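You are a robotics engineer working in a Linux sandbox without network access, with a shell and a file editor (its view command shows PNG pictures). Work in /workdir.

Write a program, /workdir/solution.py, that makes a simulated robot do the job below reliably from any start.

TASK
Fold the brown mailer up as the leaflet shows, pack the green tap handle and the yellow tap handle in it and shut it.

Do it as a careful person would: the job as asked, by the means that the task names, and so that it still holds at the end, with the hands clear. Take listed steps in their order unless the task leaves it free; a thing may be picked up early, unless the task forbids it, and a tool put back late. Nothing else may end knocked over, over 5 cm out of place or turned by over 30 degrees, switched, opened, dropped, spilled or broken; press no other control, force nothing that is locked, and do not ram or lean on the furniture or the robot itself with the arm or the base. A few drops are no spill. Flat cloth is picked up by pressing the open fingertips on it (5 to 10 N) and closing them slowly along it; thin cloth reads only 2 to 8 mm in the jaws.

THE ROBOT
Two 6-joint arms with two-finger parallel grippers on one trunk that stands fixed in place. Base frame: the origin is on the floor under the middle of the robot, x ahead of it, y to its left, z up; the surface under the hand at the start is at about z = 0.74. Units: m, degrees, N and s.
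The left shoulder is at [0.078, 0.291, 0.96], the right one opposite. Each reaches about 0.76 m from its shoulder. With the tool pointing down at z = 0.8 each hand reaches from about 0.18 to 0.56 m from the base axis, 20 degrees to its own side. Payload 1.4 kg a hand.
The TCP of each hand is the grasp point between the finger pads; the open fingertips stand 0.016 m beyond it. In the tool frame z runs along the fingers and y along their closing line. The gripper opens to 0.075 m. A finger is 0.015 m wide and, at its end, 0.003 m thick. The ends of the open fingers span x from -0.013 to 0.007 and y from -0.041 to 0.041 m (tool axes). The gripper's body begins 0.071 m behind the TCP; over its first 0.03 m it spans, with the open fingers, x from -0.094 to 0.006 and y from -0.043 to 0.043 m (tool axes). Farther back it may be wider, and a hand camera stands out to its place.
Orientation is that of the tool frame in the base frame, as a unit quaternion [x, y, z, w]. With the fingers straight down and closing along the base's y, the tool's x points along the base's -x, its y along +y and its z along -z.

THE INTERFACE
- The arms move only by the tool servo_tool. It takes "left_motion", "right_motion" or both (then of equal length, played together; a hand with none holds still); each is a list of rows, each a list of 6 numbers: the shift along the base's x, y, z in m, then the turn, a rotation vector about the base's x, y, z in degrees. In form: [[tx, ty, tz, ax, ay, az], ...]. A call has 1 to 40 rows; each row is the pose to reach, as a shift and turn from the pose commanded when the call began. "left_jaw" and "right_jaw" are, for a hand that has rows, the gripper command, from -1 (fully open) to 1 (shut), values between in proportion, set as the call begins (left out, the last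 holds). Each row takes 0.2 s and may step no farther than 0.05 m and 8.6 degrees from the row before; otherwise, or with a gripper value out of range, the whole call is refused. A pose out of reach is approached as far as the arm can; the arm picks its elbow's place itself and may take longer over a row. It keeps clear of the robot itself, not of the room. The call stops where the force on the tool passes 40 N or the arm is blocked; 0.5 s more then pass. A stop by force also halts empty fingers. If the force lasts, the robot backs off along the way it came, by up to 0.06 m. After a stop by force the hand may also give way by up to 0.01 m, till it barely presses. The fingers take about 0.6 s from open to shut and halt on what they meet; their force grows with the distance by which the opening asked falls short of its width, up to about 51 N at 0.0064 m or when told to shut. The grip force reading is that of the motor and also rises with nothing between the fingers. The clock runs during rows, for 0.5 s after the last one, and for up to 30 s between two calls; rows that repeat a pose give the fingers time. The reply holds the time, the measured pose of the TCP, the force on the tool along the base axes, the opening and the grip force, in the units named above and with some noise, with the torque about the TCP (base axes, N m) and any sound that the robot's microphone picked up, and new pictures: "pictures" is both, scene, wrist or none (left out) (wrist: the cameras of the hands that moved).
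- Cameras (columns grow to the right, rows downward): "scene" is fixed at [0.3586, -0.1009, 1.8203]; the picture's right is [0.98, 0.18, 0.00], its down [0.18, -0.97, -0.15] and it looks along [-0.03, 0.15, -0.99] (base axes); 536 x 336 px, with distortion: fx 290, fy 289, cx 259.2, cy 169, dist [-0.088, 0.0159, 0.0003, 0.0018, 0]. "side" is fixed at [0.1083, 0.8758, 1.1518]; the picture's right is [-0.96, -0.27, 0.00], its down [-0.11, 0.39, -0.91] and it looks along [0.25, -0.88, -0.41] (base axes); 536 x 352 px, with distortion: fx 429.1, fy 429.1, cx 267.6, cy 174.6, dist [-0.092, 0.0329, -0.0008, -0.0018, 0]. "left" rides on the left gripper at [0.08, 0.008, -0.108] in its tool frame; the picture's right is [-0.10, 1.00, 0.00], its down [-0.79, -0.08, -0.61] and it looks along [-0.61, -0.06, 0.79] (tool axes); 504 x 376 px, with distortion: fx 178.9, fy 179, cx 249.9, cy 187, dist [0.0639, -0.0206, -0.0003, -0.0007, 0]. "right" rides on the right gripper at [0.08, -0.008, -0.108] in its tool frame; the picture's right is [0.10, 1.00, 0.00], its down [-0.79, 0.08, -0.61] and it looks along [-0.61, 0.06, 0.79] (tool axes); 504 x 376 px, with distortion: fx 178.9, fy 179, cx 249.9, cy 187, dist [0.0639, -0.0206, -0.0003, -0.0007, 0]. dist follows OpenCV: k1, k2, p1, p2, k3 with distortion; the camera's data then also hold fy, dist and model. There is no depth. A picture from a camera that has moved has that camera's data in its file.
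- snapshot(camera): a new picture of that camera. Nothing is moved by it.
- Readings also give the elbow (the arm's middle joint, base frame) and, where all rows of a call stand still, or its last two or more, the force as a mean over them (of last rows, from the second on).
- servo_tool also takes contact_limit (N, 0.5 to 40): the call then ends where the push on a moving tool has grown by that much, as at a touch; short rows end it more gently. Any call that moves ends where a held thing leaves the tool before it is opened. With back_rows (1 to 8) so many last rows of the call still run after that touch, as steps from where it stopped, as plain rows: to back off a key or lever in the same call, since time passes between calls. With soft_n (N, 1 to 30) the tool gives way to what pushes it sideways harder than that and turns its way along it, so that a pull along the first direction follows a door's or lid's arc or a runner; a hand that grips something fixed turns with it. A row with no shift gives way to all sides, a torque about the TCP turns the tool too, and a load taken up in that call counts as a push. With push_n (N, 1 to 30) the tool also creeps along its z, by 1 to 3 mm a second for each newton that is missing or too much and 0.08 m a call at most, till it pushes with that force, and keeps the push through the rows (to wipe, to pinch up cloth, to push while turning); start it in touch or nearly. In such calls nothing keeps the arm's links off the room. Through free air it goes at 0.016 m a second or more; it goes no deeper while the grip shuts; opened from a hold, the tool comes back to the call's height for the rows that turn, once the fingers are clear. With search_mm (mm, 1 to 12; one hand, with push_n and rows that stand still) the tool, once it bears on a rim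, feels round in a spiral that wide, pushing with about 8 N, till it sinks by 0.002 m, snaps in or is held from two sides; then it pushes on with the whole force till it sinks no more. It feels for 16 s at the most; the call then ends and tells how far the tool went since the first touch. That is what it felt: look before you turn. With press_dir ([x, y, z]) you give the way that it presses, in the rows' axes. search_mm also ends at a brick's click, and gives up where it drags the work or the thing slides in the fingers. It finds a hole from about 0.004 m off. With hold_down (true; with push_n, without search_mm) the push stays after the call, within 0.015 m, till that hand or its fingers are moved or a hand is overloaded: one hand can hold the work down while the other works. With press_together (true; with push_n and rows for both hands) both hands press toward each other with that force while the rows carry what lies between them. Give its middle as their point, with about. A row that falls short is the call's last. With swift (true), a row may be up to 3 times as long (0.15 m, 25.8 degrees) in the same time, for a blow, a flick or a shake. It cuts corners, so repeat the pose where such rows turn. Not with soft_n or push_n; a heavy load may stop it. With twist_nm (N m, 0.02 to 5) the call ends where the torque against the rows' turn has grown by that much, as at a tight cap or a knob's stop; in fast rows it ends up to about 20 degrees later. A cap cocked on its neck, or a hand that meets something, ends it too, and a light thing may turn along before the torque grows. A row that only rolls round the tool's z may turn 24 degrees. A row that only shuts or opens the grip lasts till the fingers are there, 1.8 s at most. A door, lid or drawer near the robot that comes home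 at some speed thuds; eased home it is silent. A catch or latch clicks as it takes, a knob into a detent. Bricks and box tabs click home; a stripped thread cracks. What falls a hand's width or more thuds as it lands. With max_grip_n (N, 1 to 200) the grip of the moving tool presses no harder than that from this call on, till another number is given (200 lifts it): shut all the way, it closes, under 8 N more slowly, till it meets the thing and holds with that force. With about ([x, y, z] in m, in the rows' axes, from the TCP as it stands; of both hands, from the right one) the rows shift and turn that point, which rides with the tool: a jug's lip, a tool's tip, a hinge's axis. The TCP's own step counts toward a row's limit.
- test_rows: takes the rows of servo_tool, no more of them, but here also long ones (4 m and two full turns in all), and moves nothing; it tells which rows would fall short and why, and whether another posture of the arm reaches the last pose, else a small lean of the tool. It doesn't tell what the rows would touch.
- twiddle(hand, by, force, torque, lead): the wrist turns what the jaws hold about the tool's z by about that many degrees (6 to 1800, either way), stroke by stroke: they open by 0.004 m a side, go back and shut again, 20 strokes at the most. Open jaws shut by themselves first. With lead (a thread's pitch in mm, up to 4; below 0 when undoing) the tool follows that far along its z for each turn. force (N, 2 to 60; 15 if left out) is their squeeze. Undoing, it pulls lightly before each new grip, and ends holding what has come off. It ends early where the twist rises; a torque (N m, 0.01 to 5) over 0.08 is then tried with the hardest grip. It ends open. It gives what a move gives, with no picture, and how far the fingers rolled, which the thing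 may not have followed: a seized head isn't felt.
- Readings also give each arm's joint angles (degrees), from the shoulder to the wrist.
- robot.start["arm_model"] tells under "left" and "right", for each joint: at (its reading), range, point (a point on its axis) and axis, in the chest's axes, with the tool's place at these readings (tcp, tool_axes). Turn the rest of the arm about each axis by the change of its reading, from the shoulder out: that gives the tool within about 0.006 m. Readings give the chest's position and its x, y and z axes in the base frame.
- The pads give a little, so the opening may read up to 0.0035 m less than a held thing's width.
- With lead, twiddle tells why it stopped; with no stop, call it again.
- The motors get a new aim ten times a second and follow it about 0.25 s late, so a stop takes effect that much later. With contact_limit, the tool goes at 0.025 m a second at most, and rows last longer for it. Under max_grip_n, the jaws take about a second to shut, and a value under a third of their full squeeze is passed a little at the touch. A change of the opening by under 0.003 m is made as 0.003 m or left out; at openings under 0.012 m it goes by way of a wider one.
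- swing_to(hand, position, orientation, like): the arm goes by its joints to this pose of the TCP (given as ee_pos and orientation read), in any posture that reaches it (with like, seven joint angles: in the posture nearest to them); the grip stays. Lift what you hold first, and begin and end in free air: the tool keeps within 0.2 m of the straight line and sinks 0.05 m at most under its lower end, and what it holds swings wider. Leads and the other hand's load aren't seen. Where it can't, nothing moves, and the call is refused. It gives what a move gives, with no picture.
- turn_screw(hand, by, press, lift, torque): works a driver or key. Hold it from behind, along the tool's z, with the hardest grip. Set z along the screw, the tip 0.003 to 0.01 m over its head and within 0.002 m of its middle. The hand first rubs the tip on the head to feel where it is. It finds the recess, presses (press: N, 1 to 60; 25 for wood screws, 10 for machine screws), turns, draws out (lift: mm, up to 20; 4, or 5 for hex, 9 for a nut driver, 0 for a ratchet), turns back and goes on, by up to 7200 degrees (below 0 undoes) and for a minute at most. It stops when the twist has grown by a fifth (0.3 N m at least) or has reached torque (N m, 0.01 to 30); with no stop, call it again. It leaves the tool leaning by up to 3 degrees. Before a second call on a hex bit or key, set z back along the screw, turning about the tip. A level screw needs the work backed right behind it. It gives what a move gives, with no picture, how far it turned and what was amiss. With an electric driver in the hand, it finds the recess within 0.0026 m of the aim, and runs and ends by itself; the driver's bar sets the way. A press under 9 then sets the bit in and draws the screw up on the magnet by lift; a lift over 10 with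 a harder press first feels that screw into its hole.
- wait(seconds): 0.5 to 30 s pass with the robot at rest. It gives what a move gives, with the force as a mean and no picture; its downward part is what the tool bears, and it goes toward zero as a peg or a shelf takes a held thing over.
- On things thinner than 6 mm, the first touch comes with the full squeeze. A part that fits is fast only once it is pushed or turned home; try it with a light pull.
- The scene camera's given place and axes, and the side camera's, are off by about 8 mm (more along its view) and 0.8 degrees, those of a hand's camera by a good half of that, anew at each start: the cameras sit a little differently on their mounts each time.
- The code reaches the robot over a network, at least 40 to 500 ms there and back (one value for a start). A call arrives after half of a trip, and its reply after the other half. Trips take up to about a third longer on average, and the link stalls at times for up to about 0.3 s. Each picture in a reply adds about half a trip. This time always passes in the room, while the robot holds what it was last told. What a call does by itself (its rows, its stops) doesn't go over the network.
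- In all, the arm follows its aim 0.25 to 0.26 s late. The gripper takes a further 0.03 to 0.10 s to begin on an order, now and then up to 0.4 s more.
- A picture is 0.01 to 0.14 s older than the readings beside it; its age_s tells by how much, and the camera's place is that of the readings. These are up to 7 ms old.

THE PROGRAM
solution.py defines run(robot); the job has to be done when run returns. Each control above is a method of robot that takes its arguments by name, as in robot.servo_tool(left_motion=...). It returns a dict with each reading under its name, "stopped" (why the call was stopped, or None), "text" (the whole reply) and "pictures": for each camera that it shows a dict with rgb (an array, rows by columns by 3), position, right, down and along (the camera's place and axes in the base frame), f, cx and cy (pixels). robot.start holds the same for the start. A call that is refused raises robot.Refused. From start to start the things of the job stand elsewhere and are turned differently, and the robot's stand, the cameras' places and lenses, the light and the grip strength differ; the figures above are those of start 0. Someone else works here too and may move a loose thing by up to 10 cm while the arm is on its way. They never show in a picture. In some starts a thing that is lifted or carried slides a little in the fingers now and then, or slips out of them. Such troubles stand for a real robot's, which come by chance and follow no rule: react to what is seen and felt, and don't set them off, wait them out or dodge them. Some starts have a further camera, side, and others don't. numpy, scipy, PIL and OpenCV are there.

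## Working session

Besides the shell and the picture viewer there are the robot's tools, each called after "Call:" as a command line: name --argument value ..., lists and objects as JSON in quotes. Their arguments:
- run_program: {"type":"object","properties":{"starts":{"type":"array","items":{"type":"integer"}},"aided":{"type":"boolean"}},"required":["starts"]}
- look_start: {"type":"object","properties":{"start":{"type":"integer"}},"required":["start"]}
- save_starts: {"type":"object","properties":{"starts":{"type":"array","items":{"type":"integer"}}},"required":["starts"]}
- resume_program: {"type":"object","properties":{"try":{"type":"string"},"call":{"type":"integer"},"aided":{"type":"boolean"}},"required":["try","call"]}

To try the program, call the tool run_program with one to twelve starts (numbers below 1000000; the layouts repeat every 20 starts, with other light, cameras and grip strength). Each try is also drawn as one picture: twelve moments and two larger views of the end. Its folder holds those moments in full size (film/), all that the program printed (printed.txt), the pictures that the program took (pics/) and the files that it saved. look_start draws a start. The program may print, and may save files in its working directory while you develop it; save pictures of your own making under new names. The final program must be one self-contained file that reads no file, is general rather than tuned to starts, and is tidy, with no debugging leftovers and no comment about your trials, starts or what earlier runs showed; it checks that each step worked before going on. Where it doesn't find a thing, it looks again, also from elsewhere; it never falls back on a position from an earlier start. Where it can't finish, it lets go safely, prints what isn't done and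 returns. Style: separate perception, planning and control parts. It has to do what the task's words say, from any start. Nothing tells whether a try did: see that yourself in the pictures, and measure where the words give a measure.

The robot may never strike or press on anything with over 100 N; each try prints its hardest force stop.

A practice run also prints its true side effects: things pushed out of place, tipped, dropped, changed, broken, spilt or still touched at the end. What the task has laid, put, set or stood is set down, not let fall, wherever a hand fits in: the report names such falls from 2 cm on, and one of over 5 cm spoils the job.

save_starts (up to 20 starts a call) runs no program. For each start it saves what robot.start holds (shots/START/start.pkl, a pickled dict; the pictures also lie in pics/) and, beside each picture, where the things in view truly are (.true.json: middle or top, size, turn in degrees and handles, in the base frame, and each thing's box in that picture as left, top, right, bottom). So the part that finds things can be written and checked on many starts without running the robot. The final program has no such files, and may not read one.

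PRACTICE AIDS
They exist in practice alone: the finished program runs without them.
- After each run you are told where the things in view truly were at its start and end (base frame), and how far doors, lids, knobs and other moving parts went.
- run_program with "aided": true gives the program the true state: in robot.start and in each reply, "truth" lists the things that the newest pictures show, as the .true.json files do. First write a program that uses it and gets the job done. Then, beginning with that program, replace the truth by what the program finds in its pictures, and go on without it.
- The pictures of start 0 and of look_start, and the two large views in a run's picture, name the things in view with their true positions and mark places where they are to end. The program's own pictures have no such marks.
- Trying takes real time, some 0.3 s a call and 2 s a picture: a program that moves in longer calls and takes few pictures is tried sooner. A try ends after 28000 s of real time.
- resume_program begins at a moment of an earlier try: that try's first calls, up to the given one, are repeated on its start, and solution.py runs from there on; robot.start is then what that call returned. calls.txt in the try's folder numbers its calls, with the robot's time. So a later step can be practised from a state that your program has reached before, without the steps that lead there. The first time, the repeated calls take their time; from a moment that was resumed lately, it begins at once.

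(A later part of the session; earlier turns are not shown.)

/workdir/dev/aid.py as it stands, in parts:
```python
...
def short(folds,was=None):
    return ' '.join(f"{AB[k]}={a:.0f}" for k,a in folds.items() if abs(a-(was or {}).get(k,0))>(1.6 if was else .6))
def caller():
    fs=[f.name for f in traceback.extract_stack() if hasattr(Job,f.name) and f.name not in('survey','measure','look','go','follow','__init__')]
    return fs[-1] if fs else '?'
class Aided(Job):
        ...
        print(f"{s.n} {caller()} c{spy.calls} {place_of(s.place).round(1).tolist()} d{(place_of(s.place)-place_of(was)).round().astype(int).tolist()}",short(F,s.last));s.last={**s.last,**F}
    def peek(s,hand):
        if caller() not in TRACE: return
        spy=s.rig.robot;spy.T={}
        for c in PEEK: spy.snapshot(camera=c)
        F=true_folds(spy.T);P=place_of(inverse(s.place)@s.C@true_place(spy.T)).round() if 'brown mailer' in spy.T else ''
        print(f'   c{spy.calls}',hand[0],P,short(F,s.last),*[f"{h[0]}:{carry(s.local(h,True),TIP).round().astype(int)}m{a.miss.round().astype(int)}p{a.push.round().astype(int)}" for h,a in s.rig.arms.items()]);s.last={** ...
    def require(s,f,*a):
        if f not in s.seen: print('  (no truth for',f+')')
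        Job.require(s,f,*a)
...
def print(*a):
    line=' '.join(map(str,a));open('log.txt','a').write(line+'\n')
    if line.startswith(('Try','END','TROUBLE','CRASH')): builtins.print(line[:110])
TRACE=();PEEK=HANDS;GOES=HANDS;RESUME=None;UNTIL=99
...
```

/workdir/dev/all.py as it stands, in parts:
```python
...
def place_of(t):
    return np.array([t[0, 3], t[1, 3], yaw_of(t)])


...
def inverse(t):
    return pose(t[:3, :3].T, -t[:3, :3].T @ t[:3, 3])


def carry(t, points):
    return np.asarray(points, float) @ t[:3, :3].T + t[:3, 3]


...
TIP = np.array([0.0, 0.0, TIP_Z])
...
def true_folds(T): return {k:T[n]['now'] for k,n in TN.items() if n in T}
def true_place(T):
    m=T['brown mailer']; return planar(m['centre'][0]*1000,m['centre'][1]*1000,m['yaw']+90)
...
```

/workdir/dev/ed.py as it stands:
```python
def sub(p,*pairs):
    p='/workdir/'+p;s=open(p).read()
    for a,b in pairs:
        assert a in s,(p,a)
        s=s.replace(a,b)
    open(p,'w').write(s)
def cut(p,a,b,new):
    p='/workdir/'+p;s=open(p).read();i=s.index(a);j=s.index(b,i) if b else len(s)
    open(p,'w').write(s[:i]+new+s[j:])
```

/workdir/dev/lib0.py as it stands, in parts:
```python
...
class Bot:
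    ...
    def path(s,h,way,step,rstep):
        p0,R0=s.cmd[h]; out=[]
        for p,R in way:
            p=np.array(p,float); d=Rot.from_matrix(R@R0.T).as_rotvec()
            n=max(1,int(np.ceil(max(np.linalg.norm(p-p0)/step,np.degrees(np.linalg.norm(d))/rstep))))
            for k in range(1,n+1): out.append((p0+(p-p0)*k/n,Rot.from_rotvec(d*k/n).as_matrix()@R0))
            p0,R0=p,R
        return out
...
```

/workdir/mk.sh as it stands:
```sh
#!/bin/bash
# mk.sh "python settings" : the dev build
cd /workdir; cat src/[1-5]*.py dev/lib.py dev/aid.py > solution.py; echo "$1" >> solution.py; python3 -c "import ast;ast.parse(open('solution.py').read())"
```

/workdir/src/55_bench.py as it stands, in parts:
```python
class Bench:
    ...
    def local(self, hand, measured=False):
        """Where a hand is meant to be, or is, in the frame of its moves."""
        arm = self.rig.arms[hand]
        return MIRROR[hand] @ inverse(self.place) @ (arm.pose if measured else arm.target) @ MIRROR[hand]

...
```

Call:
run_program --starts '[0,1,3,5,7,9,12,14,16,19]' --aided true

```text
start 0: the program ran to its end; ended at 609 s after 285 calls; force stops 0; side effects: none; picture: runs/077_start0/film.png
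truly, at the start (base frame, m): brown mailer middle [0.266, 0.028, 0.741], turned -76.0 degrees; green tap handle middle [0.395, 0.402, 0.749], turned 145.0 degrees; brown mailer inside top [0.27, 0.029, 0.743], turned -76.0 degrees; yellow tap handle middle [0.473, -0.236, 0.749], turned -28.0 degrees; brown mailer left back ear middle [0.314, 0.166, 0.741], turned to 0.0 degrees (shut 90.0, open 0.0); brown mailer left outer wall middle [0.233, 0.157, 0.741], turned to -0.0 degrees (shut 90.0, open 0.0); brown mailer left wall top middle [0.225, 0.19, 0.741], turned to -0.0 degrees (shut 90.0, open 0.0); brown mailer left lid wing middle [0.395, 0.179, 0.741], turned to 0.0 degrees (shut 90.0, open 0.0); brown mailer left inner wall middle [0.216, 0.222, 0.741], turned to -0.0 degrees (shut 90.0, open 0.0); brown mailer back wall middle [0.346, 0.048, 0.741], turned to -0.0 degrees (shut 90.0, open 0.0); brown mailer left front ear middle [0.158, 0.126, 0.741], turned to -0.0 degrees (shut 90.0, open 0.0); brown mailer lid middle [0.424, 0.068, 0.741], turned to -0.0 degrees (shut 90.0, open 0.0); brown mailer front wall middle [0.187, 0.007, 0.741], turned to 0.0 degrees (shut 90.0, open 0.0); brown mailer tuck flap middle [0.498, 0.087, 0.741], turned to -0.0 degrees (shut 90.0, open 0.0); brown mailer right back ear middle [0.375, -0.071, 0.741], turned to 0.0 degrees (shut 90.0, open 0.0); brown mailer right lid wing middle [0.452, -0.043, 0.741], turned to 0.0 degrees (shut 90.0, open 0.0)
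truly, at the end (base frame, m): brown mailer middle [0.324, -0.001, 0.742], turned -94.0 degrees; green tap handle middle [0.421, 0.404, 0.749], turned 179.0 degrees; brown mailer inside top [0.328, -0.002, 0.743], turned -94.0 degrees; yellow tap handle middle [0.4, -0.422, 0.749], turned -2.0 degrees; brown mailer left inner wall middle [0.339, 0.199, 0.742], turned to -0.0 degrees (shut 90.0, open 0.0); brown mailer right inner wall middle [0.308, -0.201, 0.742], turned to -0.0 degrees (shut 90.0, open 0.0); brown mailer left wall top middle [0.337, 0.166, 0.742], turned to 0.0 degrees (shut 90.0, open 0.0); brown mailer right wall top middle [0.311, -0.169, 0.742], turned to 0.0 degrees (shut 90.0, open 0.0); brown mailer left outer wall middle [0.334, 0.132, 0.742], turned to 0.0 degrees (shut 90.0, open 0.0)
truly, parts that move: brown mailer left back ear turns from 90 (shut) to 0 (open) degrees: 0 at the start, 0 to 0.1 on the way, 0.1 at the end; brown mailer left outer wall turns from 90 (shut) to 0 (open) degrees: -0 at the start, -0 to -0 on the way, 0 at the end; brown mailer left wall top turns from 90 (shut) to 0 (open) degrees: -0 at the start, -0 to -0 on the way, 0 at the end; brown mailer left lid wing turns from 90 (shut) to 0 (open) degrees: 0 at the start, 0 to 0.2 on the way, 0.2 at the end; brown mailer left inner wall turns from 90 (shut) to 0 (open) degrees: -0 at the start, -0 to -0 on the way, -0 at the end; brown mailer back wall turns from 90 (shut) to 0 (open) degrees: -0 at the start, -0 to -0 on the way, -0 at the end; brown mailer left front ear turns from 90 (shut) to 0 (open) degrees: -0 at the start, -0 to -0 on the way, 0 at the end; brown mailer lid turns from 90 (shut) to 0 (open) degrees: -0 at the start, -0 to -0 on the way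, 0 at the end
Try 1 to crease the front and back walls: the crease of the right wing stands at 0 degrees.
Try 2 to crease the front and back walls: the crease of the right wing stands at 0 degrees.
Try 3 to crease the front and back walls: the crease of the right wing stands at 0 degrees.
TROUBLE 4 could not crease the front and back walls ['persist:2063']

start 1: the program ran to its end; ended at 1890 s after 1086 calls; force stops 0; side effects: none; picture: runs/077_start1/film.png
truly, at the start (base frame, m): brown mailer middle [0.283, -0.032, 0.741], turned -88.0 degrees; green tap handle middle [0.378, 0.335, 0.749], turned -87.0 degrees; brown mailer inside top [0.287, -0.032, 0.743], turned -88.0 degrees; yellow tap handle middle [0.343, -0.287, 0.749], turned -179.0 degrees; brown mailer right back ear middle [0.367, -0.152, 0.741], turned to 0.0 degrees (shut 90.0, open 0.0); brown mailer left outer wall middle [0.28, 0.102, 0.741], turned to -0.0 degrees (shut 90.0, open 0.0); brown mailer left back ear middle [0.36, 0.093, 0.741], turned to 0.0 degrees (shut 90.0, open 0.0); brown mailer left wall top middle [0.279, 0.136, 0.741], turned to -0.0 degrees (shut 90.0, open 0.0); brown mailer right outer wall middle [0.287, -0.166, 0.741], turned to -0.0 degrees (shut 90.0, open 0.0); brown mailer right wall top middle [0.288, -0.2, 0.741], turned to -0.0 degrees (shut 90.0, open 0.0); brown mailer left inner wall middle [0.278, 0.169, 0.741], turned to -0.0 degrees (shut 90.0, open 0.0); brown mailer right lid wing middle [0.449, -0.142, 0.741], turned to 0.0 degrees (shut 90.0, open 0.0); brown mailer right inner wall middle [0.289, -0.232, 0.741], turned to -0.0 degrees (shut 90.0, open 0.0); brown mailer left front ear middle [0.199, 0.088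, 0.741], turned to -0.0 degrees (shut 90.0, open 0.0); brown mailer left lid wing middle [0.442, 0.087, 0.741], turned to 0.0 degrees (shut 90.0, open 0.0); brown mailer back wall middle [0.365, -0.029, 0.741], turned to -0.0 degrees (shut 90.0, open 0.0)
truly, at the end (base frame, m): brown mailer middle [0.375, 0.013, 0.741], turned -77.0 degrees; green tap handle middle [0.402, 0.016, 0.752], turned -78.0 degrees; brown mailer inside top [0.379, 0.014, 0.743], turned -77.0 degrees; yellow tap handle middle [0.366, 0.004, 0.752], turned -80.0 degrees
truly, parts that move: brown mailer right back ear turns from 90 (shut) to 0 (open) degrees: 0 at the start, -24.1 to 158.1 on the way, 89.5 at the end; brown mailer left outer wall turns from 90 (shut) to 0 (open) degrees: -0 at the start, -0.1 to 90.4 on the way, 89.6 at the end; brown mailer left back ear turns from 90 (shut) to 0 (open) degrees: 0 at the start, -24.1 to 168.7 on the way, 89.5 at the end; brown mailer left wall top turns from 90 (shut) to 0 (open) degrees: -0 at the start, -0.1 to 97 on the way, 81.8 at the end; brown mailer right outer wall turns from 90 (shut) to 0 (open) degrees: -0 at the start, -0.7 to 90.4 on the way, 89.6 at the end; brown mailer right wall top turns from 90 (shut) to 0 (open) degrees: -0 at the start, -0.1 to 98.3 on the way, 82.4 at the end; brown mailer left inner wall turns from 90 (shut) to 0 (open) degrees: -0 at the start, -0.6 to 111 on the way, 97.5 at the end; brown mailer right lid wing turns from 90 (shut) to 0 (open) degrees: 0 at the start, 0 to 172 on the way, 96.8 at the end
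Try 1 to shut the lid: the crease of the lid stands at 49 degrees.
Try 2 to shut the lid: the crease of the lid stands at 52 degrees.
Try 3 to shut the lid: the crease of the lid stands at 53 degrees.
TROUBLE 13 could not shut the lid ['persist:2063']

start 3: the program ran to its end; ended at 1659 s after 842 calls; force stops 0; side effects: none; picture: runs/077_start3/film.png
truly, at the start (base frame, m): brown mailer middle [0.368, 0.042, 0.741], turned -90.0 degrees; green tap handle middle [0.475, 0.423, 0.749], turned -91.0 degrees; brown mailer inside top [0.372, 0.042, 0.743], turned -90.0 degrees; yellow tap handle middle [0.566, -0.192, 0.749], turned -173.0 degrees; brown mailer left wall top middle [0.368, 0.21, 0.741], turned to -0.0 degrees (shut 90.0, open 0.0); brown mailer left outer wall middle [0.368, 0.176, 0.741], turned to -0.0 degrees (shut 90.0, open 0.0); brown mailer left inner wall middle [0.368, 0.243, 0.741], turned to -0.0 degrees (shut 90.0, open 0.0); brown mailer left front ear middle [0.287, 0.165, 0.741], turned to -0.0 degrees (shut 90.0, open 0.0); brown mailer left back ear middle [0.449, 0.165, 0.741], turned to 0.0 degrees (shut 90.0, open 0.0); brown mailer front wall middle [0.286, 0.042, 0.741], turned to 0.0 degrees (shut 90.0, open 0.0); brown mailer back wall middle [0.45, 0.042, 0.741], turned to -0.0 degrees (shut 90.0, open 0.0); brown mailer left lid wing middle [0.53, 0.157, 0.741], turned to 0.0 degrees (shut 90.0, open 0.0); brown mailer lid middle [0.531, 0.043, 0.741], turned to -0.0 degrees (shut 90.0, open 0.0); brown mailer right front ear middle [0.288, -0.08, 0.741], turned to -0.0 degrees (shut 90.0, open 0.0); brown mailer right outer wall middle [0.368, -0.092, 0.741], turned to -0.0 degrees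 (shut 90.0, open 0.0); brown mailer right inner wall middle [0.368, -0.158, 0.741], turned to -0.0 degrees (shut 90.0, open 0.0)
truly, at the end (base frame, m): brown mailer middle [0.443, 0.009, 0.741], turned -80.0 degrees; green tap handle middle [0.395, 0.419, 0.749], turned 1.0 degrees; brown mailer inside top [0.447, 0.01, 0.743], turned -80.0 degrees; yellow tap handle middle [0.413, -0.41, 0.749], turned -178.0 degrees
truly, parts that move: brown mailer left wall top turns from 90 (shut) to 0 (open) degrees: -0 at the start, -0.1 to 98.5 on the way, 84.9 at the end; brown mailer left outer wall turns from 90 (shut) to 0 (open) degrees: -0 at the start, -0 to 90.4 on the way, 89.5 at the end; brown mailer left inner wall turns from 90 (shut) to 0 (open) degrees: -0 at the start, -0 to 110.7 on the way, 94.4 at the end; brown mailer left front ear turns from 90 (shut) to 0 (open) degrees: -0 at the start, -15.8 to 159.7 on the way, 89.4 at the end; brown mailer left back ear turns from 90 (shut) to 0 (open) degrees: 0 at the start, -25.2 to 158.7 on the way, 89.4 at the end; brown mailer front wall turns from 90 (shut) to 0 (open) degrees: 0 at the start, 0 to 142.4 on the way, 89.8 at the end; brown mailer back wall turns from 90 (shut) to 0 (open) degrees: -0 at the start, -0 to 145.7 on the way, 87.9 at the end; brown mailer left lid wing turns from 90 (shut) to 0 (open) degrees: 0 at the start, 0 to 0.2 on the way, 0 at the end
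Try 1 to fold the ears in: the crease of the right front ear stands at 8 degrees.
Try 2 to fold the ears in: the crease of the right front ear stands at 14 degrees.
Try 1 to roll the right wall in: the tab of the right wall does not click home.
Try 2 to roll the right wall in: the tab of the right wall does not click home.
Try 3 to roll the right wall in: the tab of the right wall does not click home.
TROUBLE 9 could not roll the right wall in ['persist:2063']

start 5: the program ran to its end; ended at 1374 s after 965 calls; force stops 0; side effects: none; picture: runs/077_start5/film.png
truly, at the start (base frame, m): brown mailer middle [0.272, 0.016, 0.741], turned -91.0 degrees; green tap handle middle [0.482, 0.293, 0.749], turned -106.0 degrees; brown mailer inside top [0.276, 0.016, 0.743], turned -91.0 degrees; yellow tap handle middle [0.277, -0.461, 0.749], turned -99.0 degrees; brown mailer left inner wall middle [0.275, 0.216, 0.741], turned to -0.0 degrees (shut 90.0, open 0.0); brown mailer left wall top middle [0.274, 0.183, 0.741], turned to -0.0 degrees (shut 90.0, open 0.0); brown mailer left outer wall middle [0.274, 0.15, 0.741], turned to -0.0 degrees (shut 90.0, open 0.0); brown mailer left front ear middle [0.193, 0.139, 0.741], turned to -0.0 degrees (shut 90.0, open 0.0); brown mailer left back ear middle [0.354, 0.137, 0.741], turned to 0.0 degrees (shut 90.0, open 0.0); brown mailer right inner wall middle [0.269, -0.185, 0.741], turned to -0.0 degrees (shut 90.0, open 0.0); brown mailer left lid wing middle [0.436, 0.128, 0.741], turned to 0.0 degrees (shut 90.0, open 0.0); brown mailer right wall top middle [0.27, -0.152, 0.741], turned to -0.0 degrees (shut 90.0, open 0.0)
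truly, at the end (base frame, m): brown mailer middle [0.44, -0.029, 0.741], turned -80.0 degrees; green tap handle middle [0.407, 0.414, 0.749], turned 0.0 degrees; brown mailer inside top [0.444, -0.028, 0.743], turned -80.0 degrees; yellow tap handle middle [0.405, -0.414, 0.749], turned -1.0 degrees; brown mailer right inner wall middle [0.475, -0.227, 0.743], turned to 0.0 degrees (shut 90.0, open 0.0); brown mailer right wall top middle [0.469, -0.194, 0.742], turned to 0.7 degrees (shut 90.0, open 0.0)
truly, parts that move: brown mailer left inner wall turns from 90 (shut) to 0 (open) degrees: -0 at the start, -0 to 120.2 on the way, 71 at the end; brown mailer left wall top turns from 90 (shut) to 0 (open) degrees: -0 at the start, -0 to 74 on the way, 24.5 at the end; brown mailer left outer wall turns from 90 (shut) to 0 (open) degrees: -0 at the start, -0 to 90.4 on the way, 51.5 at the end; brown mailer left front ear turns from 90 (shut) to 0 (open) degrees: -0 at the start, -10.8 to 156.7 on the way, 85.9 at the end; brown mailer left back ear turns from 90 (shut) to 0 (open) degrees: 0 at the start, -24 to 160.4 on the way, 86.8 at the end; brown mailer right inner wall turns from 90 (shut) to 0 (open) degrees: -0 at the start, -0 to 0.1 on the way, 0 at the end; brown mailer left lid wing turns from 90 (shut) to 0 (open) degrees: 0 at the start, 0 to 0.3 on the way, 0.2 at the end; brown mailer right wall top turns from 90 (shut) to 0 (open) degrees: -0 at the start, -0 to 1.3 on the way, 0.7 at the end
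Try 1 to lay the handles aside: the left fingers did not get hold of the green handle.
Try 1 to crease the front and back walls: the crease of the right wing stands at 0 degrees.
Try 2 to crease the front and back walls: the crease of the right wing stands at 0 degrees.
Try 1 to fold the ears in: the crease of the right front ear stands at 48 degrees.
Try 1 to roll the left wall in: the tab of the left wall does not click home.
Try 2 to roll the left wall in: the tab of the left wall does not click home.
Try 3 to roll the left wall in: the tab of the left wall does not click home.
TROUBLE 8 could not roll the left wall in ['persist:2063']

start 7: the program ran to its end; ended at 1635 s after 1033 calls; force stops 0; side effects: none; picture: runs/077_start7/film.png
truly, at the start (base frame, m): brown mailer middle [0.278, 0.008, 0.741], turned -64.0 degrees; green tap handle middle [0.486, 0.276, 0.749], turned -171.0 degrees; brown mailer inside top [0.282, 0.01, 0.743], turned -64.0 degrees; yellow tap handle middle [0.276, -0.399, 0.749], turned 7.0 degrees; brown mailer right inner wall middle [0.365, -0.173, 0.741], turned to -0.0 degrees (shut 90.0, open 0.0); brown mailer right wall top middle [0.351, -0.143, 0.741], turned to -0.0 degrees (shut 90.0, open 0.0); brown mailer right outer wall middle [0.336, -0.113, 0.741], turned to -0.0 degrees (shut 90.0, open 0.0); brown mailer right front ear middle [0.259, -0.137, 0.741], turned to -0.0 degrees (shut 90.0, open 0.0); brown mailer right back ear middle [0.404, -0.068, 0.741], turned to 0.0 degrees (shut 90.0, open 0.0); brown mailer right lid wing middle [0.474, -0.025, 0.741], turned to 0.0 degrees (shut 90.0, open 0.0); brown mailer front wall middle [0.205, -0.028, 0.741], turned to 0.0 degrees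 (shut 90.0, open 0.0); brown mailer back wall middle [0.352, 0.043, 0.741], turned to -0.0 degrees (shut 90.0, open 0.0); brown mailer lid middle [0.425, 0.078, 0.741], turned to -0.0 degrees (shut 90.0, open 0.0); brown mailer left inner wall middle [0.191, 0.189, 0.741], turned to -0.0 degrees (shut 90.0, open 0.0); brown mailer left lid wing middle [0.375, 0.181, 0.741], turned to 0.0 degrees (shut 90.0, open 0.0); brown mailer tuck flap middle [0.494, 0.111, 0.741], turned to -0.0 degrees (shut 90.0, open 0.0)
truly, at the end (base frame, m): brown mailer middle [0.36, 0.0, 0.741], turned -89.0 degrees; green tap handle middle [0.384, -0.002, 0.752], turned 90.0 degrees; brown mailer inside top [0.364, 0.0, 0.743], turned -89.0 degrees; yellow tap handle middle [0.346, -0.005, 0.752], turned 93.0 degrees
truly, parts that move: brown mailer right inner wall turns from 90 (shut) to 0 (open) degrees: -0 at the start, -0 to 110.7 on the way, 97.3 at the end; brown mailer right wall top turns from 90 (shut) to 0 (open) degrees: -0 at the start, -0.1 to 98.7 on the way, 82 at the end; brown mailer right outer wall turns from 90 (shut) to 0 (open) degrees: -0 at the start, -0.6 to 90.4 on the way, 89.6 at the end; brown mailer right front ear turns from 90 (shut) to 0 (open) degrees: -0 at the start, -6 to 156.2 on the way, 89.4 at the end; brown mailer right back ear turns from 90 (shut) to 0 (open) degrees: 0 at the start, -24.3 to 156.2 on the way, 89.5 at the end; brown mailer right lid wing turns from 90 (shut) to 0 (open) degrees: 0 at the start, 0 to 172 on the way, 95 at the end; brown mailer front wall turns from 90 (shut) to 0 (open) degrees: 0 at the start, 0 to 137.9 on the way, 89.2 at the end; brown mailer back wall turns from 90 (shut) to 0 (open) degrees: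 -0 at the start, -0 to 145.3 on the way, 91.2 at the end
Try 1 to fold the ears in: the crease of the left front ear stands at 36 degrees.
Try 1 to roll the left wall in: the crease of the back stands at 73 degrees.
END t 1634.8

start 9: the program ran to its end; ended at 1988 s after 1204 calls; force stops 0; side effects: none; picture: runs/077_start9/film.png
truly, at the start (base frame, m): brown mailer middle [0.4, -0.143, 0.741], turned -84.0 degrees; green tap handle middle [0.442, 0.267, 0.749], turned 107.0 degrees; brown mailer inside top [0.404, -0.143, 0.743], turned -84.0 degrees; yellow tap handle middle [0.455, -0.455, 0.749], turned 28.0 degrees; brown mailer right front ear middle [0.333, -0.273, 0.741], turned to -0.0 degrees (shut 90.0, open 0.0); brown mailer front wall middle [0.319, -0.152, 0.741], turned to 0.0 degrees (shut 90.0, open 0.0); brown mailer right outer wall middle [0.414, -0.276, 0.741], turned to -0.0 degrees (shut 90.0, open 0.0); brown mailer right wall top middle [0.418, -0.31, 0.741], turned to -0.0 degrees (shut 90.0, open 0.0); brown mailer right inner wall middle [0.422, -0.343, 0.741], turned to -0.0 degrees (shut 90.0, open 0.0); brown mailer right back ear middle [0.493, -0.256, 0.741], turned to 0.0 degrees (shut 90.0, open 0.0); brown mailer back wall middle [0.482, -0.134, 0.741], turned to -0.0 degrees (shut 90.0, open 0.0); brown mailer left front ear middle [0.307, -0.03, 0.741], turned to -0.0 degrees (shut 90.0, open 0.0); brown mailer left outer wall middle [0.386, -0.01, 0.741], turned to -0.0 degrees (shut 90.0, open 0.0); brown mailer right lid wing middle [0.574, -0.239, 0.741], turned to 0.0 degrees (shut 90.0, open 0.0); brown mailer left wall top middle [0.382, 0.024, 0.741], turned to -0.0 degrees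 (shut 90.0, open 0.0); brown mailer left back ear middle [0.467, -0.013, 0.741], turned to 0.0 degrees (shut 90.0, open 0.0)
truly, at the end (base frame, m): brown mailer middle [0.386, 0.013, 0.741], turned -85.0 degrees; green tap handle middle [0.406, 0.35, 0.749], turned -19.0 degrees; brown mailer inside top [0.39, 0.014, 0.743], turned -85.0 degrees; yellow tap handle middle [0.373, 0.01, 0.752], turned 93.0 degrees; brown mailer left wall top middle [0.377, 0.113, 0.803], turned to 81.7 degrees (shut 90.0, open 0.0); brown mailer left lid wing middle [0.374, 0.103, 0.814], turned to 94.8 degrees (shut 90.0, open 0.0); brown mailer left outer wall middle [0.376, 0.116, 0.772], turned to 89.6 degrees (shut 90.0, open 0.0)
truly, parts that move: brown mailer right front ear turns from 90 (shut) to 0 (open) degrees: -0 at the start, -4 to 155.9 on the way, 89.5 at the end; brown mailer front wall turns from 90 (shut) to 0 (open) degrees: 0 at the start, 0 to 136.8 on the way, 90.7 at the end; brown mailer right outer wall turns from 90 (shut) to 0 (open) degrees: -0 at the start, -0.3 to 90.4 on the way, 89.6 at the end; brown mailer right wall top turns from 90 (shut) to 0 (open) degrees: -0 at the start, -0.1 to 99.5 on the way, 83.8 at the end; brown mailer right inner wall turns from 90 (shut) to 0 (open) degrees: -0 at the start, -0 to 111.2 on the way, 95.5 at the end; brown mailer right back ear turns from 90 (shut) to 0 (open) degrees: 0 at the start, -27.7 to 158.1 on the way, 89.5 at the end; brown mailer back wall turns from 90 (shut) to 0 (open) degrees: -0 at the start, -0 to 146.4 on the way, 91.2 at the end; brown mailer left front ear turns from 90 (shut) to 0 (open) degrees: -0 at the start, -4 to 156.5 on the way, 89.5 at the end
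Try 1 to fold the ears in: the crease of the left back ear stands at -7 degrees.
Try 1 to fold the wings: the right fingers did not get hold of a folded wing.
Try 1 to shut the lid: the crease of the lid stands at 52 degrees.
Try 2 to shut the lid: the crease of the lid stands at 53 degrees.
Try 3 to shut the lid: the crease of the lid stands at 53 degrees.
TROUBLE 13 could not shut the lid ['persist:2063']

start 12: the program ran to its end; ended at 1356 s after 775 calls; force stops 0; side effects: none; picture: runs/077_start12/film.png
truly, at the start (base frame, m): brown mailer middle [0.321, 0.099, 0.741], turned -74.0 degrees; green tap handle middle [0.396, 0.378, 0.749], turned -58.0 degrees; brown mailer inside top [0.325, 0.1, 0.743], turned -74.0 degrees; yellow tap handle middle [0.466, -0.211, 0.749], turned 132.0 degrees; brown mailer left back ear middle [0.364, 0.239, 0.741], turned to 0.0 degrees (shut 90.0, open 0.0); brown mailer left lid wing middle [0.445, 0.254, 0.741], turned to 0.0 degrees (shut 90.0, open 0.0); brown mailer left inner wall middle [0.265, 0.292, 0.741], turned to -0.0 degrees (shut 90.0, open 0.0); brown mailer left wall top middle [0.274, 0.26, 0.741], turned to -0.0 degrees (shut 90.0, open 0.0); brown mailer left outer wall middle [0.284, 0.228, 0.741], turned to -0.0 degrees (shut 90.0, open 0.0); brown mailer back wall middle [0.4, 0.122, 0.741], turned to -0.0 degrees (shut 90.0, open 0.0); brown mailer left front ear middle [0.21, 0.194, 0.741], turned to -0.0 degrees (shut 90.0, open 0.0); brown mailer lid middle [0.477, 0.144, 0.741], turned to -0.0 degrees (shut 90.0, open 0.0); brown mailer tuck flap middle [0.551, 0.166, 0.741], turned to -0.0 degrees (shut 90.0, open 0.0); brown mailer front wall middle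 [0.243, 0.076, 0.741], turned to 0.0 degrees (shut 90.0, open 0.0); brown mailer right lid wing middle [0.509, 0.035, 0.741], turned to 0.0 degrees (shut 90.0, open 0.0); brown mailer right back ear middle [0.433, 0.004, 0.741], turned to 0.0 degrees (shut 90.0, open 0.0)
truly, at the end (base frame, m): brown mailer middle [0.455, -0.011, 0.741], turned -79.0 degrees; green tap handle middle [0.411, 0.406, 0.749], turned -2.0 degrees; brown mailer inside top [0.459, -0.01, 0.743], turned -79.0 degrees; yellow tap handle middle [0.52, -0.312, 0.749], turned 120.0 degrees
truly, parts that move: brown mailer left back ear turns from 90 (shut) to 0 (open) degrees: 0 at the start, -27.9 to 157.9 on the way, 89.4 at the end; brown mailer left lid wing turns from 90 (shut) to 0 (open) degrees: 0 at the start, 0 to 0.1 on the way, 0 at the end; brown mailer left inner wall turns from 90 (shut) to 0 (open) degrees: -0 at the start, -0 to 110.6 on the way, 97.9 at the end; brown mailer left wall top turns from 90 (shut) to 0 (open) degrees: -0 at the start, -0 to 98.2 on the way, 81.3 at the end; brown mailer left outer wall turns from 90 (shut) to 0 (open) degrees: -0 at the start, -0 to 90.4 on the way, 89.6 at the end; brown mailer back wall turns from 90 (shut) to 0 (open) degrees: -0 at the start, -0 to 146.9 on the way, 88.6 at the end; brown mailer left front ear turns from 90 (shut) to 0 (open) degrees: -0 at the start, -21.3 to 157.1 on the way, 89.5 at the end; brown mailer lid turns from 90 (shut) to 0 (open) degrees: -0 at the start, -75 to 7.8 on the way, -34.5 at the end
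Try 1 to fold the ears in: the crease of the right front ear stands at 8 degrees.
Try 2 to fold the ears in: the crease of the right front ear stands at 11 degrees.
Try 1 to roll the right wall in: the right fingers did not get hold of a side wall.
Try 2 to roll the right wall in: the right fingers did not get hold of a side wall.
Try 3 to roll the right wall in: the right fingers did not get hold of a side wall.
TROUBLE 9 could not roll the right wall in ['persist:2063']

start 14: the program ran to its end; ended at 1947 s after 1251 calls; force stops 0; side effects: none; picture: runs/077_start14/film.png
truly, at the start (base frame, m): brown mailer middle [0.44, -0.005, 0.741], turned -91.0 degrees; green tap handle middle [0.519, 0.356, 0.749], turned -148.0 degrees; brown mailer inside top [0.444, -0.005, 0.743], turned -91.0 degrees; yellow tap handle middle [0.611, -0.375, 0.749], turned 21.0 degrees; brown mailer left front ear middle [0.361, 0.119, 0.741], turned to -0.0 degrees (shut 90.0, open 0.0); brown mailer front wall middle [0.358, -0.003, 0.741], turned to 0.0 degrees (shut 90.0, open 0.0); brown mailer left outer wall middle [0.442, 0.129, 0.741], turned to -0.0 degrees (shut 90.0, open 0.0); brown mailer left wall top middle [0.443, 0.163, 0.741], turned to -0.0 degrees (shut 90.0, open 0.0); brown mailer left inner wall middle [0.443, 0.196, 0.741], turned to -0.0 degrees (shut 90.0, open 0.0); brown mailer left back ear middle [0.522, 0.116, 0.741], turned to 0.0 degrees (shut 90.0, open 0.0); brown mailer back wall middle [0.522, -0.006, 0.741], turned to -0.0 degrees (shut 90.0, open 0.0); brown mailer right front ear middle [0.357, -0.126, 0.741], turned to -0.0 degrees (shut 90.0, open 0.0); brown mailer right outer wall middle [0.437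, -0.139, 0.741], turned to -0.0 degrees (shut 90.0, open 0.0); brown mailer left lid wing middle [0.604, 0.107, 0.741], turned to 0.0 degrees (shut 90.0, open 0.0); brown mailer right wall top middle [0.437, -0.173, 0.741], turned to -0.0 degrees (shut 90.0, open 0.0); brown mailer lid middle [0.602, -0.008, 0.741], turned to -0.0 degrees (shut 90.0, open 0.0)
truly, at the end (base frame, m): brown mailer middle [0.351, -0.048, 0.741], turned -72.0 degrees; green tap handle middle [0.38, -0.036, 0.752], turned 109.0 degrees; brown mailer inside top [0.355, -0.047, 0.743], turned -72.0 degrees; yellow tap handle middle [0.348, -0.054, 0.752], turned 111.0 degrees; brown mailer right lid wing middle [0.391, -0.13, 0.841], turned to 94.8 degrees (shut 90.0, open 0.0); brown mailer right wall top middle [0.381, -0.143, 0.803], turned to 83.7 degrees (shut 90.0, open 0.0); brown mailer right front ear middle [0.354, -0.152, 0.771], turned to 89.4 degrees (shut 90.0, open 0.0); brown mailer right outer wall middle [0.382, -0.147, 0.772], turned to 89.6 degrees (shut 90.0, open 0.0); brown mailer right inner wall middle [0.38, -0.14, 0.774], turned to 95.5 degrees (shut 90.0, open 0.0); brown mailer right back ear middle [0.409, -0.134, 0.771], turned to 89.4 degrees (shut 90.0, open 0.0)
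truly, parts that move: brown mailer left front ear turns from 90 (shut) to 0 (open) degrees: -0 at the start, -5.5 to 156.5 on the way, 89.5 at the end; brown mailer front wall turns from 90 (shut) to 0 (open) degrees: 0 at the start, 0 to 137.6 on the way, 90.1 at the end; brown mailer left outer wall turns from 90 (shut) to 0 (open) degrees: -0 at the start, -0.1 to 90.4 on the way, 89.6 at the end; brown mailer left wall top turns from 90 (shut) to 0 (open) degrees: -0 at the start, -0.1 to 89 on the way, 78.4 at the end; brown mailer left inner wall turns from 90 (shut) to 0 (open) degrees: -0 at the start, -0.7 to 110.9 on the way, 100.8 at the end; brown mailer left back ear turns from 90 (shut) to 0 (open) degrees: 0 at the start, -25.7 to 158.7 on the way, 89.5 at the end; brown mailer back wall turns from 90 (shut) to 0 (open) degrees: -0 at the start, -0 to 145.9 on the way, 89.6 at the end; brown mailer right front ear turns from 90 (shut) to 0 (open) degrees: -0 at the start, -5.5 to 155.9 on the way, 89.4 at the end
Try 1 to fold the ears in: the crease of the left front ear stands at 37 degrees.
Try 1 to fold the wings: the left fingers did not get hold of a folded wing.
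Try 2 to fold the wings: the right fingers did not get hold of a folded wing.
Try 1 to shut the lid: the crease of the lid stands at 21 degrees.
Try 2 to shut the lid: the crease of the lid stands at 22 degrees.
Try 3 to shut the lid: the crease of the lid stands at 22 degrees.
TROUBLE 13 could not shut the lid ['persist:2063']

start 16: the program ran to its end; ended at 2350 s after 1268 calls; force stops 0; side effects: none; picture: runs/077_start16/film.png
truly, at the start (base frame, m): brown mailer middle [0.263, -0.123, 0.741], turned -111.0 degrees; green tap handle middle [0.317, 0.249, 0.749], turned 105.0 degrees; brown mailer inside top [0.267, -0.124, 0.743], turned -111.0 degrees; yellow tap handle middle [0.434, -0.56, 0.749], turned 90.0 degrees; brown mailer right lid wing middle [0.373, -0.288, 0.741], turned to 0.0 degrees (shut 90.0, open 0.0); brown mailer right back ear middle [0.294, -0.266, 0.741], turned to 0.0 degrees (shut 90.0, open 0.0); brown mailer right wall top middle [0.202, -0.279, 0.741], turned to -0.0 degrees (shut 90.0, open 0.0); brown mailer right inner wall middle [0.191, -0.31, 0.741], turned to -0.0 degrees (shut 90.0, open 0.0); brown mailer right outer wall middle [0.215, -0.248, 0.741], turned to -0.0 degrees (shut 90.0, open 0.0); brown mailer lid middle [0.414, -0.181, 0.741], turned to -0.0 degrees (shut 90.0, open 0.0); brown mailer back wall middle [0.339, -0.152, 0.741], turned to -0.0 degrees (shut 90.0, open 0.0); brown mailer tuck flap middle [0.486, -0.209, 0.741], turned to -0.0 degrees (shut 90.0, open 0.0); brown mailer right front ear middle [0.144, -0.208, 0.741], turned to -0.0 degrees (shut 90.0, open 0.0); brown mailer front wall middle [0.187, -0.093, 0.741], turned to 0.0 degrees (shut 90.0,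 open 0.0); brown mailer left lid wing middle [0.456, -0.075, 0.741], turned to 0.0 degrees (shut 90.0, open 0.0); brown mailer left back ear middle [0.382, -0.038, 0.741], turned to 0.0 degrees (shut 90.0, open 0.0)
truly, at the end (base frame, m): brown mailer middle [0.377, -0.014, 0.741], turned -94.0 degrees; green tap handle middle [0.403, -0.016, 0.752], turned -94.0 degrees; brown mailer inside top [0.381, -0.014, 0.743], turned -94.0 degrees; yellow tap handle middle [0.359, -0.013, 0.752], turned -96.0 degrees; brown mailer right wall top middle [0.369, -0.114, 0.803], turned to 83.0 degrees (shut 90.0, open 0.0)
truly, parts that move: brown mailer right lid wing turns from 90 (shut) to 0 (open) degrees: 0 at the start, 0 to 172 on the way, 100.9 at the end; brown mailer right back ear turns from 90 (shut) to 0 (open) degrees: 0 at the start, -21.5 to 158.7 on the way, 89.5 at the end; brown mailer right wall top turns from 90 (shut) to 0 (open) degrees: -0 at the start, -0.1 to 99.4 on the way, 83 at the end; brown mailer right inner wall turns from 90 (shut) to 0 (open) degrees: -0 at the start, -0 to 110.5 on the way, 96.3 at the end; brown mailer right outer wall turns from 90 (shut) to 0 (open) degrees: -0 at the start, -3.3 to 90.4 on the way, 89.6 at the end; brown mailer lid turns from 90 (shut) to 0 (open) degrees: -0 at the start, -70.9 to 86.6 on the way, 53.2 at the end; brown mailer back wall turns from 90 (shut) to 0 (open) degrees: -0 at the start, -0 to 144.2 on the way, 91.2 at the end; brown mailer tuck flap turns from 90 (shut) to 0 (open) degrees: -0 at the start, -5.8 to 98 on the way, 54.5 at the end
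Try 1 to fold the ears in: the crease of the right front ear stands at 16 degrees.
Try 1 to fold the wings: the right fingers did not get hold of a folded wing.
Try 2 to fold the wings: the crease of the right wing stands at 78 degrees.
Try 1 to shut the lid: the crease of the lid stands at 52 degrees.
Try 2 to shut the lid: the crease of the lid stands at 53 degrees.
Try 3 to shut the lid: the crease of the lid stands at 53 degrees.
TROUBLE 13 could not shut the lid ['persist:2063']

start 19: the program ran to its end; ended at 424 s after 221 calls; force stops 0; side effects: none; picture: runs/077_start19/film.png
truly, at the start (base frame, m): brown mailer middle [0.262, -0.103, 0.741], turned -102.0 degrees; green tap handle middle [0.48, 0.138, 0.749], turned 78.0 degrees; brown mailer inside top [0.266, -0.104, 0.743], turned -102.0 degrees; yellow tap handle middle [0.46, -0.391, 0.749], turned 98.0 degrees; brown mailer left outer wall middle [0.289, 0.028, 0.741], turned to -0.0 degrees (shut 90.0, open 0.0); brown mailer left wall top middle [0.296, 0.061, 0.741], turned to -0.0 degrees (shut 90.0, open 0.0); brown mailer left front ear middle [0.208, 0.033, 0.741], turned to -0.0 degrees (shut 90.0, open 0.0); brown mailer left inner wall middle [0.302, 0.093, 0.741], turned to -0.0 degrees (shut 90.0, open 0.0); brown mailer left back ear middle [0.365, 0.0, 0.741], turned to 0.0 degrees (shut 90.0, open 0.0); brown mailer front wall middle [0.182, -0.087, 0.741], turned to 0.0 degrees (shut 90.0, open 0.0); brown mailer back wall middle [0.342, -0.12, 0.741], turned to -0.0 degrees (shut 90.0, open 0.0); brown mailer left lid wing middle [0.444, -0.024, 0.741], turned to 0.0 degrees (shut 90.0, open 0.0); brown mailer lid middle [0.421, -0.136, 0.741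], turned to -0.0 degrees (shut 90.0, open 0.0); brown mailer right front ear middle [0.158, -0.207, 0.741], turned to -0.0 degrees (shut 90.0, open 0.0); brown mailer right outer wall middle [0.235, -0.235, 0.741], turned to -0.0 degrees (shut 90.0, open 0.0); brown mailer right inner wall middle [0.221, -0.3, 0.741], turned to -0.0 degrees (shut 90.0, open 0.0)
truly, at the end (base frame, m): brown mailer middle [0.309, 0.001, 0.742], turned -91.0 degrees; green tap handle middle [0.397, 0.416, 0.749], turned -1.0 degrees; brown mailer inside top [0.313, 0.001, 0.743], turned -91.0 degrees; yellow tap handle middle [0.406, -0.41, 0.749], turned 1.0 degrees; brown mailer left inner wall middle [0.314, 0.202, 0.742], turned to 0.1 degrees (shut 90.0, open 0.0); brown mailer right inner wall middle [0.304, -0.2, 0.742], turned to -0.1 degrees (shut 90.0, open 0.0); brown mailer left wall top middle [0.313, 0.169, 0.742], turned to 0.3 degrees (shut 90.0, open 0.0); brown mailer right wall top middle [0.305, -0.167, 0.742], turned to 0.0 degrees (shut 90.0, open 0.0)
truly, parts that move: brown mailer left outer wall turns from 90 (shut) to 0 (open) degrees: -0 at the start, -0 to 0.5 on the way, 0 at the end; brown mailer left wall top turns from 90 (shut) to 0 (open) degrees: -0 at the start, -0 to 0.3 on the way, 0.3 at the end; brown mailer left front ear turns from 90 (shut) to 0 (open) degrees: -0 at the start, -0 to 0.9 on the way, 0.8 at the end; brown mailer left inner wall turns from 90 (shut) to 0 (open) degrees: -0 at the start, -0 to 0.1 on the way, 0.1 at the end; brown mailer left back ear turns from 90 (shut) to 0 (open) degrees: 0 at the start, 0 to 0.4 on the way, 0.4 at the end; brown mailer front wall turns from 90 (shut) to 0 (open) degrees: 0 at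 the start, 0 to 0 on the way, 0 at the end; brown mailer back wall turns from 90 (shut) to 0 (open) degrees: -0 at the start, -0 to 0.1 on the way, -0 at the end; brown mailer left lid wing turns from 90 (shut) to 0 (open) degrees: 0 at the start, 0 to 0.9 on the way, 0.8 at the end
Try 1 to crease the front and back walls: the crease of the right wing stands at 0 degrees.
Try 2 to crease the front and back walls: the crease of the right wing stands at 0 degrees.
Try 3 to crease the front and back walls: the crease of the right wing stands at 0 degrees.
TROUBLE 4 could not crease the front and back walls ['persist:2063']
```

```bash
cd /workdir/runs; for s in 0 1 3 5 7 9 12 14 16 19; do echo "S$s $(grep -h '^cal' 077_start$s/log.txt | cut -c1-40) | $(grep -h ' slide ' 077_start$s/log.txt | sed 's/.*\] d//; s/ *$//' | cut -c1-14| tr '\n' ' ') | $(grep -h 'crease_walls.*Rw' 077_start$s/log.txt | head -1 | sed 's/.*\] //')"; done; grep -n "handle\|green\|yellow\|STOP" 077_start9/log.txt | cut -c1-120 | head -24;  sed -n 3,16p 077_start5/log.txt | cut -c1-130
```

```text
S0 cal: place off [-7.94  5.4   1.62] leafl | [-14, 34, 8] [-3, 34, 5] [4, 11, 0] [3, 10, 1] [2, 8, 1] [4, 6, 0]  | 
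S1 cal: place off [ 6.36 -5.43 -1.61] leafl | [-3, -15, 2] [2, -13, 0] [3, -3, 0] [-17, -7, -6] [5, -5, 0]  | Rw=22
S3 cal: place off [ 1.72 -3.1  -1.28] leafl | [3, 1, 0] [0, -5, 0]  | Rw=24
S5 cal: place off [-5.22 -0.18  0.61] leafl | [-15, 1, -4] [-2, -8, -5] [5, -9, -1] [4, 2, 0] [1, -4, 1]  | Rw=21
S7 cal: place off [ 3.92 -0.23 -0.78] leafl | [-10, 13, 11] [-1, 19, 6] [10, 26, 2] [1, 0, 1] [-47, -2, 2] [-16, 4, -5] [5, -3, 0]  | Rw=23
S9 cal: place off [2.19 3.42 0.94] leaflet  | [-1, -11, 1] [-2, -6, 2] [-2, -6, 2] [2, -5, 0] [-13, 3, 4] [-1, 1, 1]  | Rw=22
S12 cal: place off [-3.43  6.28  1.3 ] leafl | [9, 51, 8] [3, 8, 1] [3, 7, 1] [-15, -7, -6] [2, -1, -1]  | Rw=19
S14 cal: place off [-8.4  -2.07 -0.15] leafl | [6, 0, 0] [-14, 2, 4] [5, -1, -1]  | Rw=23
S16 cal: place off [-5.73 -1.08 -0.39] leafl | [-19, -73, -3] [0, -8, 1] [-23, 1, -6] [-10, -3, -3] [1, 0, 1]  | Rw=23
S19 cal: place off [ 1.67 -2.38 -0.18] leafl | [-3, -29, 1] L [-2, -2, 1]  | 
4:== 2 lay the handles aside call 51 t 91
5:2 green [436.0, 270.0, 108.0] off [-1.7, -1.4, -0.4]
6:3 green [438.0, 273.0, 108.0] off [0.6, 2.3, -0.4]
7:  pinch the green handle 35.5
8:4 green [399.0, 414.0, 1.0] off [0.0, 6.5, 0.3]
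9:5 yellow [453.0, -453.0, 29.0] off [-9.2, -1.9, -0.2]
10:6 yellow [461.0, -453.0, 29.0] off [-1.7, -2.7, -0.2]
11:  pinch the yellow handle 35.7
12:7 yellow [400.0, -415.0, -1.0] off [-2.7, -2.1, -0.2]
111:== 10 pack the handles call 705 t 1229
112:40 pack_handles c708 [436.0, -4.0, 3.9] d[1, 2, 0] 
113:41 green [394.0, 420.0, -2.0] off [-5.2, 12.6, -3.4]
114:42 green [399.0, 414.0, 1.0] off [0.0, 6.5, 0.3]
115:  pinch the green handle 35.7
116:  STOP stopped in row 8 (left hand): the held thing left the tool; the commanded pose is now the measured o
117:43 green [400.0, 351.0, -18.0] off [0.0, -2.4, 0.6]
118:44 pack_handles c736 [439.0, -5.0, 4.9] d[3, -1, 1] 
119:45 yellow [396.0, -414.0, -1.0] off [-7.2, -1.4, -0.2]
120:46 yellow [400.0, -414.0, -1.0] off [-2.7, -1.4, -0.2]
121:  pinch the yellow handle 35.5
122:47 yellow [422.0, -3.0, 94.0] off [-0.7, 5.5, -0.2]
cal: place off [-5.22 -0.18  0.61] leaflet [600.74 -46.59   2.  ]
== 2 lay the handles aside call 51 t 83
2 green [472.0, 296.0, -105.0] off [-2.0, 0.5, 0.4]
3 green [474.0, 296.0, -105.0] off [0.3, 1.3, 0.4]
  pinch the green handle 0.0
Try 1 to lay the handles aside: the left fingers did not get hold of the green handle.
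  at ['park_handles:1717', 'move_handle:1702', 'pick:1695', 'pinch:2151', 'pinch:1608']
  state 
5 take_stock c73 [266.8, 15.8, -0.4] d[0, 0, 0] 
6 green [446.0, 260.0, -101.0] off [-3.8, -0.7, 4.1]
7 green [451.0, 261.0, -106.0] off [0.6, 0.1, -0.9]
  pinch the green handle 35.7
8 green [399.0, 415.0, 0.0] off [1.7, -0.5, -0.6]
9 yellow [269.0, -459.0, -92.0] off [-7.6, 1.8, 5.9]
```

```bash
cd /workdir/runs; sed -n '/^== 13/,/^Try 1/p' 077_start7/log.txt | cut -c1-135; echo; sed -n '/^== 13/,/^Try 1/p' 077_start1/log.txt | cut -c1-135
```

```text
== 13 shut the lid call 953 t 1539
60 shut_lid c957 [363.8, -0.4, 0.2] d[2, 0, 0] 
   c961 l [0. 0. 0.]  l:[73 20 46]m[-1  0 -2]p[0 0 0] r:[ 30 170 176]m[ 0  0 -1]p[0 0 0]
   c967 l [0. 0. 0.]  l:[57 20 43]m[-1  0  1]p[0 0 0] r:[ 30 170 176]m[ 0  0 -1]p[0 0 0]
61 shut_lid c970 [363.8, -0.4, 0.2] d[0, 0, 0] 
   c974 r [0. 0. 0.]  l:[56 20 43]m[-1  0  1]p[0 0 0] r:[ 66 -18 209]m[ 0 -1  0]p[0 0 0]
   c986 r [0. 0. 0.] lid=41 tuck=63 l:[56 20 43]m[0 0 0]p[0 0 0] r:[-28 -18 136]m[-1  0 -2]p[-1  0 -1]
   c1006 r [0. 0. 0.] lid=63 tuck=113 l:[55 18 42]m[1 1 1]p[-3  1  0] r:[-26 -17  85]m[1 0 0]p[ 4  0 -4]
   c1009 l [ 1. -0.  0.]  l:[57 19 42]m[-1  0  1]p[0 0 0] r:[-26 -17  85]m[1 0 0]p[ 4  0 -4]
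   c1012 r [ 1. -0.  0.] tuck=106 l:[58 19 42]m[-2  0  1]p[0 0 0] r:[-29 -18  83]m[ 0 -1  0]p[ 0  0 -4]
   c1015 r [ 1. -0.  0.]  l:[58 19 42]m[-2  0  1]p[0 0 0] r:[-30 -19  83]m[-4 -1 -2]p[ 0  0 -4]
   c1018 r [ 1. -0.  0.]  l:[58 19 42]m[-2  0  1]p[0 0 0] r:[-30 -19  84]m[-10  -2  -5]p[ 0  0 -4]
   c1021 r [ 1. -0.  0.] lid=71 tuck=103 l:[57 19 42]m[-2  0  1]p[0 0 0] r:[-36 -19  76]m[-9 -1 -4]p[ 0  0 -5]
   c1024 r [-0. -1.  0.] lid=91 tuck=88 l:[57 19 42]m[-2  0  1]p[0 0 0] r:[-42 -17  56]m[-5  0  4]p[ 0  0 -9]
62 shut_lid c1031 [363.8, -1.4, 0.2] d[0, -1, 0] 
END t 1634.8

== 13 shut the lid call 832 t 1535
50 shut_lid c836 [360.5, 0.6, -0.6] d[-2, 1, -1] 
   c840 l [ 0.  0. -0.]  l:[73 20 44]m[ 0  0 -1]p[0 0 0] r:[ 36 170 178]m[-1  0 -3]p[0 0 0]
   c846 l [-1.  0. -0.]  l:[57 20 43]m[-1 -1  1]p[0 0 0] r:[ 36 170 178]m[-1  0 -3]p[0 0 0]
51 shut_lid c849 [359.5, 0.6, -0.6] d[-1, 0, 0] 
   c853 r [ 0.  1. -0.] tuck=48 l:[58 20 42]m[-1 -1  1]p[0 0 0] r:[ 62 -15 211]m[ 4  2 -2]p[0 0 0]
   c865 r [ 1.  1. -0.] lid=22 tuck=90 l:[58 20 43]m[-2  0  1]p[0 0 0] r:[-28 -18 145]m[ -1   0 -12]p[ 0  1 -3]
   c886 r [21. -4.  8.] lid=77 tuck=84 l:[73 21 41]m[-16  -1   3]p[-6  1  1] r:[-48  -3  68]m[23 14 17]p[ 6  1 -4]
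   c889 l [30.  1.  5.] lid=73 l:[84 24 42]m[-27  -4   2]p[0 0 0] r:[-37 -13  74]m[13  5 10]p[ 6  1 -4]
   c892 r [31.  1.  5.] lid=74 tuck=76 l:[84 24 42]m[-27  -4   2]p[0 0 0] r:[-43 -12  70]m[14  5 13]p[ 0  0 -4]
   c895 r [31.  0.  6.] lid=76 tuck=72 l:[84 24 42]m[-27  -4   1]p[0 0 0] r:[-49 -11  68]m[15  6 14]p[ 0  0 -4]
   c898 r [30. -1.  7.] lid=79 tuck=69 l:[83 23 42]m[-26  -3   1]p[0 0 0] r:[-55  -9  65]m[15  8 14]p[ 0  0 -4]
   c901 r [29. -2.  8.] lid=84 tuck=67 l:[81 23 43]m[-24  -3   1]p[0 0 0] r:[-59  -8  58]m[14  9 13]p[ 0  0 -5]
   c904 r [28. -1.  9.] tuck=69 l:[79 23 43]m[-23  -4   1]p[0 0 0] r:[-68  -3  44]m[22 14 16]p[ 0  0 -9]
52 shut_lid c911 [370.5, 0.3, 8.4] d[11, 0, 9] lid=49 tuck=54
Try 1 to shut the lid: the crease of the lid stands at 49 degrees.
```

```bash
cd /workdir; python3 - <<'E'
import sys;sys.path.insert(0,'dev')
from ed import *
cut('dev/aid.py',"    def peek(s,hand):","    def require(s,f,*a):",'''    def peek(s,hand,force=False):
        if caller() not in TRACE and not force: return
        spy=s.rig.robot;spy.T={}
        for c in PEEK or (hand,): spy.snapshot(camera=c)
        F=true_folds(spy.T);P=place_of(inverse(s.place)@s.C@true_place(spy.T)).round() if 'brown mailer' in spy.T else np.zeros(3)
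        I=lambda v:','.join(str(int(round(x))) for x in v);a=s.rig.arms[hand]
        print(f'  c{spy.calls}',hand[0],I(carry(s.local(hand,True),TIP)),'m'+I(a.miss),'p'+I(a.push),f'o{a.opening:.0f}','box'+I(P) if np.abs(P).max()>0 else '',short(F,s.last));s.last={**s.last,**F}
''')
E
grep "^== " runs/077_start0/log.txt | tail -2;  grep "^== " runs/077_start19/log.txt | tail -1; grep -A3 "^== 4" runs/077_start0/log.txt; grep "slide" runs/077_start19/log.txt
./mk.sh "RESUME=('077_start19',4);UNTIL=5;TRIES=1;TRACE=('flick',);PEEK=()"
```

```text
== 3 square the blank up call 89 t 169
== 4 crease the front and back walls call 193 t 410
== 4 crease the front and back walls call 133 t 250
== 4 crease the front and back walls call 193 t 410
14 crease_walls c200 [315.9, 6.0, -2.4] d[0, 0, 0] 
15 crease_walls c213 [315.9, 6.0, -2.4] d[0, 0, 0] 
Try 1 to crease the front and back walls: the crease of the right wing stands at 0 degrees.
8 slide c115 [308.9, -28.5, -1.2] d[-3, -29, 1] Lfe=1
9 slide c132 [310.0, -1.5, -1.2] d[-2, -2, 1] 
```

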